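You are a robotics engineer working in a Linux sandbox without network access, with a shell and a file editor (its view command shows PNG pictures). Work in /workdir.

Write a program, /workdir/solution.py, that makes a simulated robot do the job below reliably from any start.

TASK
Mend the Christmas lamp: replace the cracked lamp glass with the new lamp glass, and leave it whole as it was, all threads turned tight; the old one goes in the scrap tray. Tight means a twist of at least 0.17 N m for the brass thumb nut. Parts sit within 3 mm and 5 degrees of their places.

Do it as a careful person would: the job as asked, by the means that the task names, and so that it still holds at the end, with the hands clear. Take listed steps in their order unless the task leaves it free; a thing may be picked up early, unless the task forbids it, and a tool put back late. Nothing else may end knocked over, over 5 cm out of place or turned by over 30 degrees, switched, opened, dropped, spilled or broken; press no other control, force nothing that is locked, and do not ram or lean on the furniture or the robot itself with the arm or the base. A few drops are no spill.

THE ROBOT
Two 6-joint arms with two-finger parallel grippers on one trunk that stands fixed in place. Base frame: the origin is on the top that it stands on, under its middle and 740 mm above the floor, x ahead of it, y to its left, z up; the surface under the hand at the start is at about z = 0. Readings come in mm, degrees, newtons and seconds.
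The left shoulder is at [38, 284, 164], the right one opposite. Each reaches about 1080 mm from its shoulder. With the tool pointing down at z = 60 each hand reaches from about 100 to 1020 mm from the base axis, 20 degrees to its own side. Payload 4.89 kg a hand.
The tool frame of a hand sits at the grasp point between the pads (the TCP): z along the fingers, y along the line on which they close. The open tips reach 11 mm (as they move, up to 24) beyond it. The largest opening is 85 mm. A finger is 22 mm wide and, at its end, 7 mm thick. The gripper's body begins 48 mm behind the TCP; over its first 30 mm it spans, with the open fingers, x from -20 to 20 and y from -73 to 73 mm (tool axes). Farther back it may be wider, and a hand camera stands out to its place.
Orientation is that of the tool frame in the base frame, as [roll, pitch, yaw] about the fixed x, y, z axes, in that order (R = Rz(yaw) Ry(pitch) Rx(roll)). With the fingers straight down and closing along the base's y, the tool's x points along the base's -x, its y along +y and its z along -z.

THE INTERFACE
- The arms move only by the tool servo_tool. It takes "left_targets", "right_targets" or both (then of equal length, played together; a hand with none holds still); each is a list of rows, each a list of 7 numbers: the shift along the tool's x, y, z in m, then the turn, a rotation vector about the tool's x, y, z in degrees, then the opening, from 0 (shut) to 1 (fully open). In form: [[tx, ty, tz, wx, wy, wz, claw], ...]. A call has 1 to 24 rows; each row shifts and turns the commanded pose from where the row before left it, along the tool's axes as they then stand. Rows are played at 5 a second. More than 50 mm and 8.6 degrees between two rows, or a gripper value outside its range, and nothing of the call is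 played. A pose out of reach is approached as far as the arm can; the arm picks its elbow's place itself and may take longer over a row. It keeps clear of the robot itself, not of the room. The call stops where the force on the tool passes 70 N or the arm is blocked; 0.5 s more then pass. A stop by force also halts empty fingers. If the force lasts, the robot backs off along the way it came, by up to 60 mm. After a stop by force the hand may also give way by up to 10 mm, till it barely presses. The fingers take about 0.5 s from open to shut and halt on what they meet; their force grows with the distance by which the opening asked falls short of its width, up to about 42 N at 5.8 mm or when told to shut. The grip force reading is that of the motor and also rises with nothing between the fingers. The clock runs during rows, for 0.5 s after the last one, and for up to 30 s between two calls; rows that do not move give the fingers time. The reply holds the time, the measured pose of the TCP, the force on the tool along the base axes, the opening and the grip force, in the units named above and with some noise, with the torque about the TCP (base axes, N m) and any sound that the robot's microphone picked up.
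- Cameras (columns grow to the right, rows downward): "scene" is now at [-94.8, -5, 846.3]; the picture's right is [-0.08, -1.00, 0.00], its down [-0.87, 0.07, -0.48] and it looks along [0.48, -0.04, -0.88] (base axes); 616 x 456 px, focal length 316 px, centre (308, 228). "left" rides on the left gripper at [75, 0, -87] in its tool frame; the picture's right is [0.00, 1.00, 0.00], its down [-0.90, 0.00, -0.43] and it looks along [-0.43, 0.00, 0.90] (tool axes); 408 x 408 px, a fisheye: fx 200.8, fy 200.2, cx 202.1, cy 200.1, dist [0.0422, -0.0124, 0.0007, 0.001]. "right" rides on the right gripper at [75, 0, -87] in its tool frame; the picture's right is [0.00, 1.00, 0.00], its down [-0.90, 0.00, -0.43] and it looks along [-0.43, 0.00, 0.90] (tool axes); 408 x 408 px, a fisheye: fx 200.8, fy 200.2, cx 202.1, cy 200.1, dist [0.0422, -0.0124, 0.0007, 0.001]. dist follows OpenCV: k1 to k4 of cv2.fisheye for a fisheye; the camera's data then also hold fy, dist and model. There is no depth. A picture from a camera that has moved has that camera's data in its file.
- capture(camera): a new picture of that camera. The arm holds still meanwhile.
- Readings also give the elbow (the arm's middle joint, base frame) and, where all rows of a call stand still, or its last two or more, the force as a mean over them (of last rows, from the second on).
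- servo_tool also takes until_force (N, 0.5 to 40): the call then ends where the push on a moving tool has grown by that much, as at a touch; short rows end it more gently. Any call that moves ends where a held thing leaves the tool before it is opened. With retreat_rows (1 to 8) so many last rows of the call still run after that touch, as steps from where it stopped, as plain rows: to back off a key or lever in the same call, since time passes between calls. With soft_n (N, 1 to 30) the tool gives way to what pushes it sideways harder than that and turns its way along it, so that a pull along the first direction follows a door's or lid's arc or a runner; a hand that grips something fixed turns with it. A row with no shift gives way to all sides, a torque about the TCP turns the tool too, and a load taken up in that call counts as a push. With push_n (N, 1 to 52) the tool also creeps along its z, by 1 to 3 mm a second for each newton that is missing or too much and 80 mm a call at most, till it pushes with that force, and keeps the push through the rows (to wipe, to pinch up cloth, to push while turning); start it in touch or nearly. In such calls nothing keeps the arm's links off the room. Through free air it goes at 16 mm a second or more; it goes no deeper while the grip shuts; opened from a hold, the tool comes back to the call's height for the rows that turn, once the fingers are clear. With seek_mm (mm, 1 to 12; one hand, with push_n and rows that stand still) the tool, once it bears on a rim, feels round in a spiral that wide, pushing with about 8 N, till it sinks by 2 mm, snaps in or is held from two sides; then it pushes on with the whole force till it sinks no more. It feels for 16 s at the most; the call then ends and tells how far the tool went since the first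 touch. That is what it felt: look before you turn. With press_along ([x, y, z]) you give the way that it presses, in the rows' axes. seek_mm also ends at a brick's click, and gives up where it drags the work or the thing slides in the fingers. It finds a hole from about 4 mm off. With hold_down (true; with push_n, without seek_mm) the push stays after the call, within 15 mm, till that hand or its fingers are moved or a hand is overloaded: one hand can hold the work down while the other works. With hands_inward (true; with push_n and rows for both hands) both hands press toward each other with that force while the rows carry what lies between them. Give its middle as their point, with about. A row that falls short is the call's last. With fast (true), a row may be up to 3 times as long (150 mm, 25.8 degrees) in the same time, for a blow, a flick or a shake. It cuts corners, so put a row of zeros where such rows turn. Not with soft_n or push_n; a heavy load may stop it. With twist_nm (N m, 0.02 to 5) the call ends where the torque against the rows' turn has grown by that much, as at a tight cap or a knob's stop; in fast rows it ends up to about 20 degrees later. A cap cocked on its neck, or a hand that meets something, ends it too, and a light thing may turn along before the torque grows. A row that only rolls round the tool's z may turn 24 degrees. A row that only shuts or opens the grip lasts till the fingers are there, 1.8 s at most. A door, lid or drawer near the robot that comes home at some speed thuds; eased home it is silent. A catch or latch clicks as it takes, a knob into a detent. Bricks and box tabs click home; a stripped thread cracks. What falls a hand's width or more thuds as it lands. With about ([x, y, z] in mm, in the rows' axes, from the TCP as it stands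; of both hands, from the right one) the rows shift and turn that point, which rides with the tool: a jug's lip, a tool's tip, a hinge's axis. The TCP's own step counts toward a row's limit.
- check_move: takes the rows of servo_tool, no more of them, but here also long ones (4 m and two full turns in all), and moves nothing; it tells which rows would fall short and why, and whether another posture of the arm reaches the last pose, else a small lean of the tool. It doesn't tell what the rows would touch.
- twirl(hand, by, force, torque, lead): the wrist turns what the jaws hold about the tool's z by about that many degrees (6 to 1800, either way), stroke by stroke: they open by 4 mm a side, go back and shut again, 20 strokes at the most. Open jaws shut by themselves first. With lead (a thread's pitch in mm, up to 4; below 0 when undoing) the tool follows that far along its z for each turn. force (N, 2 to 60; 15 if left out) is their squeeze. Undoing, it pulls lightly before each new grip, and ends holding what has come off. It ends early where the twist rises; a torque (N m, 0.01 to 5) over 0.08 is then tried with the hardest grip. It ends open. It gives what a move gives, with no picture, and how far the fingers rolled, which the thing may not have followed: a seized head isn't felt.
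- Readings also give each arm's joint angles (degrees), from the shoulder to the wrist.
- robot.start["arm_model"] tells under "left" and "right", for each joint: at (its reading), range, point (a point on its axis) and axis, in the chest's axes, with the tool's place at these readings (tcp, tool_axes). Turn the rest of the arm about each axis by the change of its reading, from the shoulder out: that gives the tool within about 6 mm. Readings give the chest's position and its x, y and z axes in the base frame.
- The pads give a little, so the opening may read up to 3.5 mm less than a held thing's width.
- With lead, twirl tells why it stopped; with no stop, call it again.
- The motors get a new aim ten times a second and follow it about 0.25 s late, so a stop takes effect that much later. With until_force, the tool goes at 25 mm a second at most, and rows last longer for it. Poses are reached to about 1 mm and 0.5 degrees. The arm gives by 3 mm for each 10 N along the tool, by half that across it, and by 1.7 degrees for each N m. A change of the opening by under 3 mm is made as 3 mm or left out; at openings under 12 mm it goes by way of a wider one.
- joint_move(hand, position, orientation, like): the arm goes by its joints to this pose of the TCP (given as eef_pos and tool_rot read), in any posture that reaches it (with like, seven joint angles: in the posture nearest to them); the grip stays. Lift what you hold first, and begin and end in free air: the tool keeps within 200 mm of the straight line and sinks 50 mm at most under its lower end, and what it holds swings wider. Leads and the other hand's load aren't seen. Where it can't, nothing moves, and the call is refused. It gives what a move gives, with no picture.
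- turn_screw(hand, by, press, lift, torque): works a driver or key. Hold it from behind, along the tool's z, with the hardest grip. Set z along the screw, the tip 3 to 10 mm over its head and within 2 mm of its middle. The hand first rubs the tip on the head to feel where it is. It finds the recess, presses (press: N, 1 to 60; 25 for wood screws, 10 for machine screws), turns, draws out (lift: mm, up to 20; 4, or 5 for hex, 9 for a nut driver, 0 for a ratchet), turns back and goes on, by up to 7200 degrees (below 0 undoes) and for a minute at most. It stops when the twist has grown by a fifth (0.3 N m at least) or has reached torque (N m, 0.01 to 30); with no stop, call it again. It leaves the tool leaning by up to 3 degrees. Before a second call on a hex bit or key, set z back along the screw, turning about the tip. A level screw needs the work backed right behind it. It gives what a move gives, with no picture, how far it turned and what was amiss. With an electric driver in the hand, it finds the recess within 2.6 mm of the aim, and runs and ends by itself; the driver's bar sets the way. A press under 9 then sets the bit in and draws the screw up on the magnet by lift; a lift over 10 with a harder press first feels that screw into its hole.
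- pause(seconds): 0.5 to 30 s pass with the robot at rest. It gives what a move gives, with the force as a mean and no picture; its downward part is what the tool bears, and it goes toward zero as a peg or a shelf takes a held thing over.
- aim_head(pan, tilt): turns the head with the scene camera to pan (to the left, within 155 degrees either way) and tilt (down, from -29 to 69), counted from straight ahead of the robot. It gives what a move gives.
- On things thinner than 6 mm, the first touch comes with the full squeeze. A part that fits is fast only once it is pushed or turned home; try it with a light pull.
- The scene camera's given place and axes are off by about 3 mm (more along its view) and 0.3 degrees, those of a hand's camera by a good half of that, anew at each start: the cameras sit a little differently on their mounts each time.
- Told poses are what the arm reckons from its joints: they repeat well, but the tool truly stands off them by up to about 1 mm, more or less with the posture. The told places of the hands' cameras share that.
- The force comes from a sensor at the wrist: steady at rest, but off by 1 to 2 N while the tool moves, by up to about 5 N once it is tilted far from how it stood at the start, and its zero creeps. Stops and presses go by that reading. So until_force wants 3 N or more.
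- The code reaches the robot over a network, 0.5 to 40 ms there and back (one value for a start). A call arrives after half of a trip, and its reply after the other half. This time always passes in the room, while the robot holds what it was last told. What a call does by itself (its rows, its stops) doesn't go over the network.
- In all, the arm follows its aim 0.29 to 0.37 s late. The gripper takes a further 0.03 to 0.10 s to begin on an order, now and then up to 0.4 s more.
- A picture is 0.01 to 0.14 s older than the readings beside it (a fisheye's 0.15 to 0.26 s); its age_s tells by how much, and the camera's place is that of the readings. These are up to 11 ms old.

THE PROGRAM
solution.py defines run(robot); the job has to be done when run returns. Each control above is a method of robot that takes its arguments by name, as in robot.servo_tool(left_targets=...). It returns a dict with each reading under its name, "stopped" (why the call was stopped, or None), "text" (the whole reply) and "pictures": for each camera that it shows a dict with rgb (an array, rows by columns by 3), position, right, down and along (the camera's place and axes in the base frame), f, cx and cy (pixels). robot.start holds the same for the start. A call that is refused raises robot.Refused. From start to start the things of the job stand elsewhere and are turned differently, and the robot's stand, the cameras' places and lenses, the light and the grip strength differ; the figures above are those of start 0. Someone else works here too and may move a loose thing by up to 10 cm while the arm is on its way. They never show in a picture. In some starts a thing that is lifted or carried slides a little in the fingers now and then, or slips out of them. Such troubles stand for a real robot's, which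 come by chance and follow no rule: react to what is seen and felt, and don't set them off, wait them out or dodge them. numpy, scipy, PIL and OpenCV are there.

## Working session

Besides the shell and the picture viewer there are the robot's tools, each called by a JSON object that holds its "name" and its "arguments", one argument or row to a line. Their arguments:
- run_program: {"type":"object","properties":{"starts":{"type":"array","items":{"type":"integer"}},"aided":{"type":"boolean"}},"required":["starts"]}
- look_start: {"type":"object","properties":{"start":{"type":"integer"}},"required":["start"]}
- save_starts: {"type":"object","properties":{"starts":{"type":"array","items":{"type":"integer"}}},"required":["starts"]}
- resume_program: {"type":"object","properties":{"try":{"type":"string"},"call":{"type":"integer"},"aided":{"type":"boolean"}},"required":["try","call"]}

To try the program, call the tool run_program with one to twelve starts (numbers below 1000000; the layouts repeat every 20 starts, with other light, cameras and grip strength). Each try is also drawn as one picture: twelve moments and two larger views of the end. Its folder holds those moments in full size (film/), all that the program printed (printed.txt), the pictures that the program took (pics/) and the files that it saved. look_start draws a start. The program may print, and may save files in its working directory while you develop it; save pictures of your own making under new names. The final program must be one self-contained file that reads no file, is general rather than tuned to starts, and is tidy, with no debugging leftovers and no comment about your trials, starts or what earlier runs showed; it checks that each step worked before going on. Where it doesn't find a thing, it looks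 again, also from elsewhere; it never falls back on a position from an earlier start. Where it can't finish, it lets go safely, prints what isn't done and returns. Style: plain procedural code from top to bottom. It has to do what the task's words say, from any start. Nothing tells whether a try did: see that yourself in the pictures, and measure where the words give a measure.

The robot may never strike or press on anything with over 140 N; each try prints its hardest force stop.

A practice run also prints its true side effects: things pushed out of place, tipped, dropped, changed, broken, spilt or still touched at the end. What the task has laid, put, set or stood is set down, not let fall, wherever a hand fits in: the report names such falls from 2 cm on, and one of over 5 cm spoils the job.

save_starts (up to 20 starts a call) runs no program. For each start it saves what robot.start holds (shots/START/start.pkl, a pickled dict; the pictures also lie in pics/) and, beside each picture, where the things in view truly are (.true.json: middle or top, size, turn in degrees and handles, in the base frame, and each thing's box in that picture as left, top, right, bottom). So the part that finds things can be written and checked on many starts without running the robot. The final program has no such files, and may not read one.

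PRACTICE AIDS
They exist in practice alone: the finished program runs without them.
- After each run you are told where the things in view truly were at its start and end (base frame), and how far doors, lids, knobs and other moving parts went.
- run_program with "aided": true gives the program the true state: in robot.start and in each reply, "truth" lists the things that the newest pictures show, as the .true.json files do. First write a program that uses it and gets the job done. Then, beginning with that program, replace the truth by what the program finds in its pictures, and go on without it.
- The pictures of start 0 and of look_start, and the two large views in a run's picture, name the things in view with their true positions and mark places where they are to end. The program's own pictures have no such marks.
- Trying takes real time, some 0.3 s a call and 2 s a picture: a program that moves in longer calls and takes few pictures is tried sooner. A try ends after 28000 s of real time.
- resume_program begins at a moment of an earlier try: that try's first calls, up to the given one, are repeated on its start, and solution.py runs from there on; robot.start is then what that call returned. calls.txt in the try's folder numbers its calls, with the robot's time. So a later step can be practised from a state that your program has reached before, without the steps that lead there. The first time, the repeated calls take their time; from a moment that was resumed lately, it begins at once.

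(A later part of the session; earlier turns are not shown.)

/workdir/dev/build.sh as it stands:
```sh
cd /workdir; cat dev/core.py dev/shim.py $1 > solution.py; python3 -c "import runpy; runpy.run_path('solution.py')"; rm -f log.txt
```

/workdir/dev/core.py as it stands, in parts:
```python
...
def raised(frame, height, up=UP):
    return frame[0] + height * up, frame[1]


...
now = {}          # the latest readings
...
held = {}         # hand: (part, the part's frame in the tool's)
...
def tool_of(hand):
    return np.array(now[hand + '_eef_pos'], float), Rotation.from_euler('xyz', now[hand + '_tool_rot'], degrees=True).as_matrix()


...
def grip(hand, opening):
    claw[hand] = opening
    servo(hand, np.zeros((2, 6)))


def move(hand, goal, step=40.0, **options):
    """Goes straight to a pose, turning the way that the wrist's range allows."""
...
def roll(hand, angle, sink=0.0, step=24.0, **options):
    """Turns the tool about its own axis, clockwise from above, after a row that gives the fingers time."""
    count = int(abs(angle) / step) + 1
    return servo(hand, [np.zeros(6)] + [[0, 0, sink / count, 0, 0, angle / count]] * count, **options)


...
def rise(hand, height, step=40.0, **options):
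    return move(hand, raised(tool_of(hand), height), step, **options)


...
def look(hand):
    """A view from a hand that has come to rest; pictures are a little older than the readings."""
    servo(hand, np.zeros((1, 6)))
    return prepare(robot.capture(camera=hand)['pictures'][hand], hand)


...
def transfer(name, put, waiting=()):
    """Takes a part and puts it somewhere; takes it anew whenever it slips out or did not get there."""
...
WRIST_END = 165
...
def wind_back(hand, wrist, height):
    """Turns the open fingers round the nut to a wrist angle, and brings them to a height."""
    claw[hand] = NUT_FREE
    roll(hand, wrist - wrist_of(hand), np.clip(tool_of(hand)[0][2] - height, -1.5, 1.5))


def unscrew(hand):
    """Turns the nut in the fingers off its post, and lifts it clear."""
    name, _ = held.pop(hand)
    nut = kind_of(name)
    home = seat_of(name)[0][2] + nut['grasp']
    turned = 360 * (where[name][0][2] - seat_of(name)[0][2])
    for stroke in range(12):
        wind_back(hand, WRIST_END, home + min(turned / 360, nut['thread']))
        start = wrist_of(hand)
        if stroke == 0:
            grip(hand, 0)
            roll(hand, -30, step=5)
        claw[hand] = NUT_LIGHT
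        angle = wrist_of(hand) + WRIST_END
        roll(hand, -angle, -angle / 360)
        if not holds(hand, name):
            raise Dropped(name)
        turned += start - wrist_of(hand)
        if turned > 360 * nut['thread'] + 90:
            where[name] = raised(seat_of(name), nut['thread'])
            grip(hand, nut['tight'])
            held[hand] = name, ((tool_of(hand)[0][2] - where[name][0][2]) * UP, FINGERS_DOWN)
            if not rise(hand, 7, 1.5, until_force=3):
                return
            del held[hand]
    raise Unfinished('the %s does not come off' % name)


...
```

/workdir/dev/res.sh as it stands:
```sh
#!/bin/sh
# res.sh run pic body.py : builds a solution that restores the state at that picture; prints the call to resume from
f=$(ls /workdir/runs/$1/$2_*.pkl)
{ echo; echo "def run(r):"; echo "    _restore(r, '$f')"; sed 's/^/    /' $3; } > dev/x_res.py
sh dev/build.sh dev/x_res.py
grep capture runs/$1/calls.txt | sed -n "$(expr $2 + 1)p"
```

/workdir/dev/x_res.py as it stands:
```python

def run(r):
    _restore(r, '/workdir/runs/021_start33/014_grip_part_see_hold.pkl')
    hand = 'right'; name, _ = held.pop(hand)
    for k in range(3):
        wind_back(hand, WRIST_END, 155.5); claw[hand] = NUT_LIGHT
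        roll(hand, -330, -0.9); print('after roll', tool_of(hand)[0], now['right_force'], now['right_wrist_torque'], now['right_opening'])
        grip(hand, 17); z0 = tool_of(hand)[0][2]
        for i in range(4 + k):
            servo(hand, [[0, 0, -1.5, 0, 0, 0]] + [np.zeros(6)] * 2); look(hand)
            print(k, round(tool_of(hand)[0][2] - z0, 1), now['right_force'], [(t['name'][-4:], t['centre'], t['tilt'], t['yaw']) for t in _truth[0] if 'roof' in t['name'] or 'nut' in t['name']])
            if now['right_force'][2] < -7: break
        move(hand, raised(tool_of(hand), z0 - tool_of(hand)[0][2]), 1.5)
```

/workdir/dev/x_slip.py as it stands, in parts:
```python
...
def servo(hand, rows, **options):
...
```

{"name": "resume_program", "arguments": {
  "try": "021_start33",
  "call": 82,
  "aided": true
}}

```text
start 33: the program ran to its end; ended at 215 s after 57 calls; force stops 0; side effects: xl nut1 is still touched; picture: runs/022_start33/film.png
truly, at the start (base frame, mm): new lamp glass middle [287.0, 197.0, 52.0], turned 56.0 degrees; lamp roof middle [315.0, -20.0, 135.0], turned -90.0 degrees; brass thumb nut middle [315.0, 30.0, 128.0], turned -90.0 degrees; brass thumb nut middle [315.0, -70.0, 128.0], turned -90.0 degrees; cracked lamp glass middle [315.0, -20.0, 74.0], turned -90.0 degrees; scrap tray top [375.0, -240.0, 13.0], turned -90.0 degrees; lamp leaflet middle [610.0, -20.0, 133.0], turned -90.0 degrees; scrap tray middle [375.0, -240.0, 19.0], turned -90.0 degrees; lamp foot middle [315.0, -20.0, 70.0], turned -90.0 degrees; grey project board middle [345.0, -20.0, 5.0], turned -90.0 degrees
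truly, at the end (base frame, mm): new lamp glass middle [287.0, 197.0, 52.0], turned 57.0 degrees; lamp roof middle [315.0, -20.0, 136.0], turned -90.0 degrees; brass thumb nut middle [315.0, 29.0, 128.0], turned -90.0 degrees; brass thumb nut middle [315.0, -71.0, 134.0], turned 70.0 degrees; cracked lamp glass middle [315.0, -21.0, 74.0], turned -90.0 degrees; scrap tray top [375.0, -240.0, 13.0], turned -90.0 degrees; lamp foot middle [315.0, -21.0, 70.0], turned -90.0 degrees; grey project board middle [345.0, -20.0, 5.0], turned -90.0 degrees; scrap tray middle [375.0, -240.0, 19.0], turned -90.0 degrees; lamp leaflet middle [610.0, -20.0, 133.0], turned -90.0 degrees
after roll [314.6 -69.8 156.8] [0.4, 0.6, -0.2] [-0.07, 0.06, -0.05] 24.4
0 2.1 [-0.1, 0.5, -0.5] [('roof', [315.0, -20.0, 136.0], 0, -90.0), (' nut', [315.0, 30.0, 128.0], 0, -90.0), (' nut', [315.0, -70.0, 136.0], 0, 71.0)]
0 3.2 [0.0, 0.0, -0.9] [('roof', [315.0, -20.0, 136.0], 0, -90.0), (' nut', [315.0, 30.0, 128.0], 0, -90.0), (' nut', [315.0, -70.0, 138.0], 0, 71.0)]
0 4.7 [0.0, 0.4, -0.7] [('roof', [315.0, -20.0, 136.0], 0, -90.0), (' nut', [315.0, 30.0, 128.0], 0, -90.0), (' nut', [315.0, -70.0, 139.0], 0, 71.0)]
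0 6.1 [0.2, 0.2, -1.0] [('roof', [315.0, -20.0, 136.0], 0, -90.0), (' nut', [315.0, 30.0, 128.0], 0, -90.0), (' nut', [315.0, -70.0, 141.0], 0, 71.0)]
after roll [314.6 -70.1 157. ] [0.2, 0.2, -0.5] [-0.02, 0.03, 0.01] 24.4
1 1.8 [0.2, 0.5, -0.2] [('roof', [315.0, -20.0, 136.0], 0, -90.0), (' nut', [315.0, 30.0, 128.0], 0, -90.0), (' nut', [315.0, -70.0, 136.0], 0, 71.0)]
1 2.5 [0.2, 0.2, -0.5] [('roof', [315.0, -20.0, 136.0], 0, -90.0), (' nut', [315.0, 30.0, 128.0], 0, -90.0), (' nut', [315.0, -70.0, 137.0], 0, 71.0)]
1 4.6 [0.0, -0.1, -0.6] [('roof', [315.0, -20.0, 136.0], 0, -90.0), (' nut', [315.0, 30.0, 128.0], 0, -90.0), (' nut', [315.0, -70.0, 139.0], 0, 71.0)]
1 6.0 [0.0, -0.1, -0.9] [('roof', [315.0, -20.0, 136.0], 0, -90.0), (' nut', [315.0, 30.0, 128.0], 0, -90.0), (' nut', [315.0, -70.0, 141.0], 0, 71.0)]
1 7.7 [0.3, 0.1, -0.5] [('roof', [315.0, -20.0, 136.0], 0, -90.0), (' nut', [315.0, 30.0, 128.0], 0, -90.0), (' nut', [315.0, -70.0, 142.0], 0, 71.0)]
after roll [314.5 -70.1 157. ] [0.4, 0.1, -0.3] [0.0, -0.03, -0.05] 24.4
2 0.0 [0.5, 0.6, -3.1] [('roof', [315.0, -20.0, 136.0], 0, -90.0), (' nut', [315.0, 29.0, 128.0], 0, -90.0), (' nut', [315.0, -71.0, 135.0], 0, 71.0)]
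2 2.8 [0.4, 0.2, -0.8] [('roof', [315.0, -20.0, 136.0], 0, -90.0), (' nut', [315.0, 29.0, 128.0], 0, -90.0), (' nut', [315.0, -71.0, 137.0], 0, 71.0)]
2 4.1 [0.0, -0.3, -0.7] [('roof', [315.0, -20.0, 136.0], 0, -90.0), (' nut', [315.0, 29.0, 128.0], 0, -90.0), (' nut', [315.0, -70.0, 139.0], 0, 71.0)]
2 5.7 [0.0, 0.0, -0.7] [('roof', [315.0, -20.0, 136.0], 0, -90.0), (' nut', [315.0, 29.0, 128.0], 0, -90.0), (' nut', [315.0, -71.0, 140.0], 0, 71.0)]
2 7.6 [-0.1, 0.1, -0.5] [('roof', [315.0, -20.0, 136.0], 0, -90.0), (' nut', [315.0, 29.0, 128.0], 0, -90.0), (' nut', [315.0, -71.0, 142.0], 0, 71.0)]
2 8.4 [-0.1, 0.0, -0.4] [('roof', [315.0, -20.0, 136.0], 0, -90.0), (' nut', [315.0, 29.0, 128.0], 0, -90.0), (' nut', [315.0, -71.0, 143.0], 0, 71.0)]
```

```bash
cd /workdir; for f in runs/019_start2[0-7]/log.txt runs/021_start*/log.txt; do awk '/> unscrew/{n=0;f=1;next} f&&/wind_back/{n++;next} f{printf "%d ",n;f=0}' $f; done; echo; cat > /tmp/b.py <<'E'
hand = 'right'; name, _ = held.pop(hand)
wind_back(hand, WRIST_END, 149); grip(hand, 0); roll(hand, -330, -0.9, step=8)
grip(hand, 17); z0 = tool_of(hand)[0][2]
for i in range(6):
    servo(hand, [[0, 0, -1.5, 0, 0, 0]] + [np.zeros(6)] * 3); look(hand)
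    print(round(tool_of(hand)[0][2] - z0, 1), now['right_force'], now['right_wrist_torque'], [(t['centre'], t['tilt']) for t in _truth[0] if 'nut' in t['name']])
    if now['right_force'][2] < -14: break
move(hand, raised(tool_of(hand), z0 - tool_of(hand)[0][2]), 1.5); grip(hand, 38); rise(hand, 40)
E
sh dev/res.sh 021_start33 010 /tmp/b.py
```

```text
7 7 7 7 7 7 8 7 7 7 7 7 7 10 7 7 7 7 7 7 7 7 7 7 7 7 7 6 7 12 7 7 7 2 7 
43 60.9 s capture
```

{"name": "resume_program", "arguments": {
  "try": "021_start33",
  "call": 43,
  "aided": true
}}

```text
start 33: the program ran to its end; ended at 94 s after 26 calls; force stops 0; side effects: none; picture: runs/023_start33/film.png
truly, at the start (base frame, mm): new lamp glass middle [287.0, 197.0, 52.0], turned 56.0 degrees; lamp roof middle [315.0, -20.0, 135.0], turned -90.0 degrees; brass thumb nut middle [315.0, 30.0, 128.0], turned -90.0 degrees; brass thumb nut middle [315.0, -70.0, 128.0], turned -90.0 degrees; cracked lamp glass middle [315.0, -20.0, 74.0], turned -90.0 degrees; scrap tray top [375.0, -240.0, 13.0], turned -90.0 degrees; lamp leaflet middle [610.0, -20.0, 133.0], turned -90.0 degrees; scrap tray middle [375.0, -240.0, 19.0], turned -90.0 degrees; lamp foot middle [315.0, -20.0, 70.0], turned -90.0 degrees; grey project board middle [345.0, -20.0, 5.0], turned -90.0 degrees
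truly, at the end (base frame, mm): new lamp glass middle [287.0, 197.0, 52.0], turned 57.0 degrees; lamp roof middle [315.0, -23.0, 136.0], turned -90.0 degrees; brass thumb nut middle [315.0, 27.0, 128.0], turned -90.0 degrees; brass thumb nut middle [315.0, -73.0, 129.0], turned -117.0 degrees; cracked lamp glass middle [315.0, -23.0, 74.0], turned -90.0 degrees; scrap tray top [375.0, -240.0, 13.0], turned -90.0 degrees; lamp foot middle [315.0, -23.0, 70.0], turned -90.0 degrees; grey project board middle [345.0, -20.0, 5.0], turned -90.0 degrees; scrap tray middle [375.0, -240.0, 19.0], turned -90.0 degrees; lamp leaflet middle [610.0, -20.0, 133.0], turned -90.0 degrees
0.0 [0.0, 0.2, 0.4] [-0.01, 0.0, 0.02] [([315.0, 30.0, 128.0], 0), ([315.0, -70.0, 129.0], 0)]
0.0 [0.0, 0.3, -6.1] [-0.05, -0.06, 0.0] [([315.0, 30.0, 128.0], 0), ([315.0, -70.0, 129.0], 0)]
0.0 [0.2, 0.7, -9.7] [-0.03, 0.02, -0.01] [([315.0, 30.0, 128.0], 0), ([315.0, -70.0, 129.0], 0)]
1.3 [0.4, 2.5, -11.9] [-0.11, 0.01, -0.01] [([315.0, 30.0, 129.0], 1), ([315.0, -70.0, 131.0], 1)]
2.6 [0.1, 2.1, -12.5] [-0.14, -0.13, -0.05] [([315.0, 30.0, 129.0], 1), ([315.0, -70.0, 132.0], 1)]
3.8 [0.3, 2.1, -13.4] [-0.14, -0.12, -0.04] [([315.0, 30.0, 129.0], 2), ([315.0, -69.0, 133.0], 2)]
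```

```bash
cd /workdir; sed -i 's/if not rise(hand, 7, 1.5, until_force=3):/if not rise(hand, 7, 1, until_force=6):/' dev/core.py; grep "spot lamp\|INJECT\|twist_of\|> transfer" runs/021_start30/log.txt | cut -c1-84 | awk '/twist_of/{printf "%s ",$3;next}{print}' | tail -22; cat > /tmp/b.py <<'E'
try:
    transfer('roof', put_on_lamp)
except Unfinished as e: print(e)
E
sh dev/res.sh 021_start28 047 /tmp/b.py
```

```text
    7    spot lamp True [315.7 -69.3   9. ] yaw 89.7 tilt 0.0 q[0.84] err [0.7 0.7 0
   27    spot lamp True [315.4 -69.1   9. ] yaw 89.8 tilt 0.0 q[0.96] err [0.4 0.9 0
   39  > transfer first nut
   46      spot lamp True [315.1 -69.5   9. ] yaw 89.8 tilt 0.0 q[1.0] err [0.1 0.5 
  145  > transfer second nut
  152      spot lamp True [315.3 -69.7   9. ] yaw 89.7 tilt 0.0 q[1.0] err [0.3 0.3 
  252  > transfer roof
  257      spot lamp True [315.2 -69.6   9. ] yaw 89.8 tilt 0.0 q[1.0] err [0.2 0.4 
  294  > transfer cracked glass
  300      spot lamp True [315.2 -69.7   9. ] yaw 90.0 tilt 0.0 q[0.83] err [0.2 0.3
  318    INJECT cracked glass [ -0.6   0.  224.6]
  376  > transfer new glass
  425    spot lamp True [314.8 -69.7   9. ] yaw 90.0 tilt 0.0 q[0.95] err [-0.2  0.3
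  442  > transfer roof
  477    spot lamp True [315.1 -69.6   9. ] yaw 89.9 tilt 0.0 q[0.93] err [0.1 0.4 0
  520  > transfer first nut
  547    spot lamp True [315.  -69.7   9. ] yaw 89.8 tilt 0.0 q[1.0] err [0.  0.3 0.
0.00 0.18 0.17 0.14 0.11 0.17 0.23 0.24 0.25 0.32   633  > transfer second nut
  664    INJECT second nut [ 35.1 -40.5 192.3]
  796    spot lamp True [313.3 -70.1   9. ] yaw 87.9 tilt 0.0 q[0.92] err [0.3 0.9 0
-0.01 0.12 0.19 0.21 0.27 0.32   874  spot lamp True [313.3 -70.5   9. ] yaw 88.0 tilt 0.0 q[1.0] err [ 0.3 -0.5  0
306 476.5 s capture
```

```bash
cd /workdir && ls && ls runs | tail -5 && wc -l dev/core.py solution.py
```

```text
dev
pics
runs
shots
solution.py
start0
021_start33
021_start34
021_start35
022_start33
023_start33
  1147 dev/core.py
  1228 solution.py
  2375 total
```

```bash
cd /workdir && sed -n 1,400p dev/core.py
```

```text
"""Mends the Christmas lamp: nuts and roof off, cracked glass into the tray, new glass in, roof and nuts back on.

Lengths are in mm and angles in degrees. A frame is a pair (origin, axes) in the robot's base frame;
a thing's origin is the middle of its underside, and the lamp's x axis runs through its two posts.
"""
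import cv2
import numpy as np
from scipy.ndimage import map_coordinates
from scipy.spatial.transform import Rotation


# ---------------------------------------------------------------- geometry

UP = np.array([0.0, 0.0, 1.0])
FINGERS_DOWN = np.diag([-1.0, 1.0, -1.0])
RAYS = np.array([(np.cos(a), np.sin(a)) for a in np.radians(np.arange(0, 360, 7.5))])
FACES = np.vstack([np.c_[RAYS, np.zeros(len(RAYS))], UP, -UP])


def rotation(x=0.0, y=0.0, z=0.0):
    return Rotation.from_rotvec([x, y, z], degrees=True).as_matrix()


def yaw_of(axes):
    return np.degrees(np.arctan2(-axes[0, 1], axes[1, 1]))


def tilt_of(axes):
    return np.degrees(np.arccos(np.clip(axes[2, 2], -1, 1)))


def angle_between(axes, other):
    return np.degrees(Rotation.from_matrix(axes.T @ other).magnitude())


def wrapped(angle, period=360):
    return (angle + period / 2) % period - period / 2


def placed(frame, points):
    return frame[0] + np.asarray(points, float) @ frame[1].T


def joined(frame, inner):
    return placed(frame, inner[0]), frame[1] @ inner[1]


def inverse(frame):
    return -frame[0] @ frame[1], frame[1].T


def nudged(frame, change):
    return joined(frame, (change[:3], rotation(*change[3:6])))


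def moved(frame, change):
    return frame[0] + change[:3], rotation(*change[3:6]) @ frame[1]


def raised(frame, height, up=UP):
    return frame[0] + height * up, frame[1]


def apart(a, b):
    return np.linalg.norm((a[0] - b[0])[:2])


def square(reach, step):
    ticks = np.arange(-(reach // step), reach // step + 1) * step
    return np.array([(x, y, 0) for x in ticks for y in ticks], float)


def solid(discs, low, high, edges=''):
    """An upright prism over the hull of some discs (x, y, radius); edges names those that show well in pictures."""
    discs = np.array(discs, float)
    reach = discs[:, :2] @ RAYS.T + discs[:, 2:]
    outer = discs[reach.argmax(0)]
    corners = (outer[:, :2] + outer[:, 2:] * RAYS)[[*range(len(RAYS)), 0]]
    along = np.r_[0, np.cumsum(np.linalg.norm(np.diff(corners, axis=0), axis=1))]
    steps = np.linspace(0, along[-1], int(np.clip(along[-1] / 2.5, 16, 90)), endpoint=False)
    rim = np.c_[np.interp(steps, along, corners[:, 0]), np.interp(steps, along, corners[:, 1])]
    outward = (np.roll(rim, -1, 0) - np.roll(rim, 1, 0))[:, ::-1] * [1, -1]
    outward /= np.linalg.norm(outward, axis=1, keepdims=True)
    return dict(reach=reach.max(0), rim=rim, outward=outward, low=low, high=high, edges=edges)


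def rod(x, radius, low, high, edges=''):
    return solid([(x, 0, radius)], low, high, edges)


def slab(length, width, corner, low, high, edges=''):
    discs = [(i * (length / 2 - corner), j * (width / 2 - corner), corner) for i in (-1, 1) for j in (-1, 1)]
    return solid(discs, low, high, edges)


def shifted(shape, x, z):
    return [dict(s, reach=s['reach'] + x * RAYS[:, 0], rim=s['rim'] + [x, 0], low=s['low'] + z, high=s['high'] + z)
            for s in shape]


def band(s, offset, heights, count):
    """Points round a solid, so far outside its rim."""
    pick = np.linspace(0, len(s['rim']), count, endpoint=False).astype(int)
    return np.vstack([np.c_[s['rim'][pick] + offset * s['outward'][pick], np.full(count, z)] for z in heights])


def hull_of(shape):
    return np.vstack([band(s, 0, [s['low'], s['high']], 16) for s in shape])


def foot_of(points):
    """The place on which a body, given by points, rests: under its middle, at the height of its lowest point."""
    return np.array([*(points.min(0) + points.max(0))[:2] / 2, points[:, 2].min()])


def lying(shape, tip):
    """The frame of a shape that rests on the origin, tipped about its x axis."""
    return -foot_of(hull_of(shape) @ rotation(x=tip).T), rotation(x=tip)


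def outside(s, points):
    """How far points lie outside a solid, seen from above."""
    return (points[..., :2] @ RAYS.T - s['reach']).max(-1)


# ---------------------------------------------------------------- the things and their measures

BOARD_TOP = 9.0
POSTS = (-50, 50)
TIGHT = 0.26          # N m; well over the 0.17 asked, for the wrist's reading is noisy

NUT = [rod(0, 12.4, 5.8, 14.3, 'top side foot'), rod(0, 8.7, 0, 5.8, 'foot'), rod(0, 2.75, 0, 15, 'ring')]
ROOF = [solid([(-49.4, 0, 16), (0, 0, 32.7), (49.4, 0, 16)], 2, 4.8, 'top foot'), rod(0, 22, 0, 15),
        rod(0, 10.5, 24, 37.4, 'top')]
GLASS = [rod(0, 28, 0, 85, 'ring top side foot'), rod(0, 24.5, 0, 85, 'ring')]
FOOT = [slab(146.4, 97.2, 20, 2, 10.5, 'top foot'), slab(134, 84, 12, 10, 22),
        rod(0, 23.5, 22, 27, 'top foot'), rod(0, 14, 27, 69)]
FOOT += [s for x in POSTS for s in (rod(x, 3, 22, 104), rod(x, 7.5, 104, 107, 'ring'), rod(x, 3, 107, 122, 'top'))]
TRAY = [slab(130, 130, 10, 0, 20, 'ring')]
BOARD = [slab(660, 320, 2, -9, 0, 'ring')]

# tint, on, off: the colour that marks a kind of thing, and points that should and should not show it.
# step, period: the spacing of the places where it is looked for; the turn after which it looks the same (0: round).
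# tips: the angles about its x axis at which it can rest.
KINDS = {
    'nut': dict(shape=NUT, tint='brass', on=band(NUT[0], -4, [13], 12), off=band(NUT[0], 9, [9], 12),
                step=4, period=0, tips=(0, 180, 90, -90)),
    'roof': dict(shape=ROOF, tint='green', on=band(ROOF[0], -6, [5], 24), off=band(ROOF[0], 8, [3], 24),
                 step=7, period=180, tips=(0, 126, -126)),
    'glass': dict(shape=GLASS, tint='red', on=band(GLASS[0], -2, [10, 45, 85], 10), off=band(GLASS[0], 12, [-15, 100], 10),
                  step=7, period=0, tips=(0, 90)),
    'lamp': dict(shape=FOOT, tint='green', on=band(FOOT[0], -10, [15], 24), off=band(FOOT[0], 11, [8], 24),
                 step=9, period=180, tips=(0,)),
    'tray': dict(shape=TRAY, tint='edge', on=band(TRAY[0], -3, [18], 32), off=band(TRAY[0], 16, [10], 32),
                 step=6, period=90, tips=(0,)),
    'board': dict(shape=BOARD, tint='grey', on=band(BOARD[0], -22, [0], 30), off=band(BOARD[0], 14, [0], 30),
                  step=14, period=180, tips=(0,)),
}
# grasp, core: the height over a part's underside of the TCP, and of the point that is pinched when it is taken aslant.
# width, wide, tight: the opening on it, round it, and asked to hold it.
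# aside: where, from the lamp, it is best laid aside.
# gap: how far over its seat it is lined up; slide: how far it may slide in the fingers; thread: its turns, of 1 mm.
KINDS['nut'].update(grasp=28, core=9.5, width=24.5, wide=38, tight=17, aside=(130, 90), gap=8, slide=1, thread=6)
KINDS['roof'].update(grasp=46, core=31, width=22, wide=42, tight=14, aside=(130, -45), gap=19, slide=8, thread=0)
KINDS['glass'].update(grasp=81, core=42.5, width=56, wide=85, tight=51, aside=(60, 220), gap=12, slide=8, thread=0)
# The parts' places on the lamp: along its x, and over its underside.
SEATS = {'first nut': (POSTS[0], 112), 'second nut': (POSTS[1], 112), 'roof': (0, 107),
         'cracked glass': (0, 22), 'new glass': (0, 22)}
# Shifts and turns, from its seat, with which a part is offered to it.
TRIES = [(0, 0, 0)] + [(*(radius * RAYS[k]), turn * (-1) ** n) for radius, turn, step in ((0.8, 0.3, 8), (1.5, 0.4, 6), (2.3, 0.5, 6))
                       for n, k in enumerate(range(0, 48, step))]
LEANS = (-20, 60)     # how far a hand near the board can lean: with its camera down, and up
SIDE = {'right': 1, 'left': -1}
OTHER = {'right': 'left', 'left': 'right'}

robot = None
now = {}          # the latest readings
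claw = {}         # hand: the opening asked of it
mount = {}        # hand: its camera's frame in the tool's
where = {}        # thing: its frame when last seen or set down
fitted = set()    # the parts that are on the lamp
held = {}         # hand: (part, the part's frame in the tool's)


class Unfinished(Exception):
    """A step cannot be done."""


class Dropped(Exception):
    """The part has left the fingers."""


def kind_of(name):
    return KINDS[name.split()[-1]]


def seat_of(name):
    x, z = SEATS[name]
    return joined(where['lamp'], (np.array([x, 0.0, z]), np.eye(3)))


def shape_of(name, edged=()):
    """A thing's solids. The lamp's take in the parts on it, which have some play and so give no edges unless named."""
    shape = list(kind_of(name)['shape'])
    for part in sorted(fitted) if name == 'lamp' else ():
        solids = shifted(kind_of(part)['shape'], *SEATS[part])
        shape += solids if part in edged else [dict(s, edges='') for s in solids]
    return shape


def body_of(name, frame):
    return placed(frame, hull_of(shape_of(name)))


def behind(points):
    """How far points lie behind the board's far edge, where the leaflet stands, leaning back."""
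    return placed(inverse(where['board']), points)[..., 1] * np.sign(where['board'][1][0, 1]) - 160


def off_board(points):
    return outside(BOARD[0], placed(inverse(where['board']), points))


def above_ground(name, frame):
    """A thing's frame, raised if it would reach into the board or the table."""
    body = body_of(name, frame)
    return raised(frame, max((BOARD_TOP * (off_board(body) < -4) - body[:, 2]).max(), 0))


def standing(but=()):
    """The things that stand about by themselves."""
    in_hand = [name for name, _ in held.values()]
    return [name for name in where if name not in ('board', *fitted, *in_hand, *but)]


# ---------------------------------------------------------------- pictures

def project(view, points, shift=np.zeros(6)):
    eye, axes = nudged(view['frame'], shift)
    x, y, z = np.moveaxis((points - eye) @ axes, -1, 0)
    if view.get('model') == 'fisheye':
        off = np.maximum(np.hypot(x, y), 1e-9)
        angle = np.arctan2(off, z)
        scale = angle * np.polyval([*view['dist'][::-1], 1], angle ** 2) / off
    else:
        scale = 1 / np.maximum(z, 1)
    return np.stack([view['cx'] + view['f'] * scale * x, view['cy'] + view.get('fy', view['f']) * scale * y], -1) - 0.5


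def sample(image, pixels):
    return map_coordinates(image, pixels.reshape(-1, 2).T[::-1], order=1).reshape(pixels.shape[:-1])


def masked(view, bodies):
    """The view without what some convex bodies, each given by points, cover."""
    clear = view['clear'].copy()
    for points in bodies:
        cv2.fillConvexPoly(clear, cv2.convexHull(np.round(project(view, points)).astype(np.int32)), 0)
    return dict(view, clear=clear)


def bodies_of(shape, frame):
    return [placed(frame, band(s, 1.5, [s['low'], s['high']], 16)) for s in shape]


def tip_length(opening):
    return np.interp(opening, [0, 40, 60, 85], [25, 23, 20, 12])


def gripper_boxes(opening):
    """The corners of the fingers, their links and the palm, in the tool's frame."""
    half, tip = opening / 2, tip_length(opening)
    boxes = ((12, half, half + 9, -15, tip), (10, half + 5, half + 18, -20, tip - 12),
             (15, half + 2, half + 35, -50, -22), (22, 0, 45, -80, -48))
    return np.array([[(i * x, side * y, z) for i in (-1, 1) for y in (inner, outer) for z in (back, front)]
                     for x, inner, outer, back, front in boxes for side in (-1, 1)])


def camera_of(picture):
    axes = np.array([picture['right'], picture['down'], picture['along']]).T
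    return np.array(picture['position'], float), Rotation.from_matrix(axes).as_matrix()


def prepare(picture, hand=None):
    """A view: a picture with its camera's frame, its usable pixels and its colours, balanced on the board's grey."""
    rgb = cv2.GaussianBlur(picture['rgb'].astype(np.float32), (0, 0), 0.6)
    view = dict(picture, frame=camera_of(picture), clear=np.ones(rgb.shape[:2], np.float32))
    if hand:
        rows, columns = np.indices(rgb.shape[:2])
        view['clear'][np.hypot(columns - view['cx'], rows - view['cy']) > 212] = 0
        view['frame'] = joined(tool_of(hand), mount[hand])
        view = masked(view, placed(tool_of(hand), gripper_boxes(now[hand + '_opening'])))
    board = where.get('board', (np.array([330, 0, BOARD_TOP]), rotation(z=90)))
    ground = project(view, placed(board, square(300, 15) * [1, 0.45, 0]))
    colours = np.stack([sample(rgb[..., k], ground) for k in range(3)], 1)[sample(view['clear'], ground) > 0.9]
    greys = colours[np.ptp(colours, axis=1) < 0.3 * colours.max(1)]
    r, g, b = np.moveaxis(rgb / (np.median(greys, axis=0) if len(greys) > 20 else rgb.mean()), -1, 0)
    light, warm, yellow = (r + g + b) / 3, (r - g) / (r + g + 0.15), (g - b) / (g + b + 0.15)
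    coloured = 12 * np.hypot(warm, yellow)
    brass = np.minimum(yellow - 0.17, warm + 0.03) / 0.12
    gleam = (cv2.morphologyEx(light, cv2.MORPH_TOPHAT, np.ones((25, 25))) - 0.4) / 0.2
    tints = dict(green=(np.minimum(yellow, 0.08) - warm - 0.05) / 0.05,
                 red=(warm - 0.1 - 0.5 * np.maximum(yellow, 0)) / 0.1,
                 brass=np.clip(gleam, brass, cv2.dilate(brass, np.ones((13, 13)))),
                 grey=(1.4 - light) / 0.2 - coloured,
                 edge=cv2.morphologyEx(light, cv2.MORPH_GRADIENT, np.ones((3, 3))) / 0.25 - 0.2 - coloured)
    view.update({name: np.clip(tint, 0, 1) for name, tint in tints.items()})
    view['layers'] = 0.7 * light, 1.2 * (r - g), 1.2 * (g - b)
    return view


def share(view, tint, points):
    """How much of a tint each set of points shows; hidden points count against it once they are many."""
    pixels = project(view, points)
    clear = sample(view['clear'], pixels)
    return (sample(view[tint], pixels) * clear).sum(-1) / np.maximum(clear.sum(-1), 0.6 * clear.shape[-1])


def match(view, kind, points, yaws):
    """For each yaw and point, how well the colours fit a thing of that kind standing there."""
    return np.array([share(view, kind['tint'], points[:, None] + kind['on'] @ rotation(z=yaw).T)
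                     - share(view, kind['tint'], points[:, None] + kind['off'] @ rotation(z=yaw).T) for yaw in yaws])


def scan(view, kind, points, tip=0):
    """The frames, near some of the points, at which the colours fit a kind of thing so tipped; the best comes first."""
    rest = lying(kind['shape'], tip) if tip else (np.zeros(3), np.eye(3))
    if tip % 180:
        body = placed(rest, hull_of(kind['shape']))
        kind = dict(kind, off=band(solid(body * [1, 1, 0], 0, 0), 12, [body[:, 2].mean()], 24), period=180)
    kind = dict(kind, on=placed(rest, kind['on']))
    yaws = np.arange(0, kind['period'] or 1, 10)
    scores = match(view, kind, points, yaws)
    best, found = scores.max(0), []
    while len(found) < 5 and best.max(initial=0) > 0.35:
        k = best.argmax()
        best[np.linalg.norm(points - points[k], axis=1) < 5 * kind['step']] = 0
        near = points[k] + square(kind['step'], kind['step'] / 4)
        turns = yaws[scores[:, k].argmax()] + np.arange(-6, 7, 2 if kind['period'] else 99)
        fine = match(view, kind, near, turns)
        weight = np.exp((fine - fine.max()) / 0.02)
        weight /= weight.sum()
        found.append((fine.max(), (weight.sum(0) @ near, rotation(z=weight.sum(1) @ turns))))
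    return [joined(frame, rest) for score, frame in sorted(found, key=lambda f: -f[0]) if score > 0.55]


def hidden(s, points, eye):
    """Which points a solid hides from an eye."""
    way = (np.r_[s['reach'] - 0.4, s['high'], -s['low']] - points @ FACES.T) / ((eye - points) @ FACES.T + 1e-9)
    inward = (eye - points) @ FACES.T + 1e-9 < 0
    return np.where(inward, way, 0.002).max(1) < np.where(inward, 1, way).min(1)


def contour(shape, eye):
    """The points of a shape's edges that an eye sees, with their tangents."""
    points, tangents = [], []
    for s in shape:
        rim, flat = s['rim'], np.zeros(len(s['rim']))
        facing = ((eye[:2] - rim) * s['outward']).sum(1)
        for edge, z, over in (('top', s['high'], eye[2] - s['high']), ('foot', s['low'], s['low'] - eye[2])):
            ring = 'ring' in s['edges'] and over > 0.3 * np.linalg.norm(eye)
            keep = ring | (edge in s['edges']) & ((facing > 0) != (over > 0))
            points.append(np.c_[rim, flat + z][keep])
            tangents.append(np.c_[-s['outward'][:, 1], s['outward'][:, 0], flat][keep])
        heights = np.arange(s['low'] + 1.5, s['high'] - 1, 2.5)
        for k in np.nonzero(facing * np.roll(facing, 1) < 0)[0] if 'side' in s['edges'] else ():
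            graze = rim[k] + facing[k] / (facing[k] - facing[k - 1]) * (rim[k - 1] - rim[k])
            points.append(np.c_[np.tile(graze, (len(heights), 1)), heights])
            tangents.append(np.tile(np.sign(facing[k]) * UP, (len(heights), 1)))
    points, tangents = np.vstack(points), np.vstack(tangents)
    seen = ~np.any([hidden(s, points, eye) for s in shape], axis=0)
    return points[seen], tangents[seen]


def find_edges(view, shape, frame, shift, span):
    """Looks across a shape's edges, within span pixels: their points, normals, the pixels found and their weights."""
    points, tangents = contour(shape, placed(inverse(frame), nudged(view['frame'], shift)[0]))
    pixels = project(view, placed(frame, points), shift)
    clear = sample(view['clear'], pixels) > 0.9
    points, tangents, pixels = points[clear], tangents[clear], pixels[clear]
    way = project(view, placed(frame, points + 0.1 * tangents), shift) - pixels
    normals = way[:, ::-1] * [-1, 1] / np.linalg.norm(way, axis=1, keepdims=True)
    steps = np.arange(-span - 1.25, span + 1.26, 0.25)
    profile = np.array([sample(layer, pixels[:, None] + steps[:, None] * normals[:, None]) for layer in view['layers']])
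    slope = np.linalg.norm(profile[..., 8:] - profile[..., :-8], axis=0)
    steps, inner = steps[5:-5], slope[:, 1:-1]
    peaks = inner * (inner >= slope[:, :-2]) * (inner > slope[:, 2:])
    best = (peaks * np.exp(-0.5 * (steps / span) ** 2)).argmax(1)
    weights = np.clip((peaks[np.arange(len(points)), best] - 0.03) / 0.12, 0, 1)
    return points, normals, pixels + steps[best, None] * normals, weights


def edge_misses(views, found, frame, change):
    return np.concatenate([((project(view, placed(moved(frame, change), points), change[6:]) - pixels) * normals).sum(1)
                           for view, (points, normals, pixels, _) in zip(views, found)])


def fit(views, shape, frame, spread, spans=(6, 4, 3, 2.5, 2, 2)):
    """Moves a shape onto the edges in some views.
```

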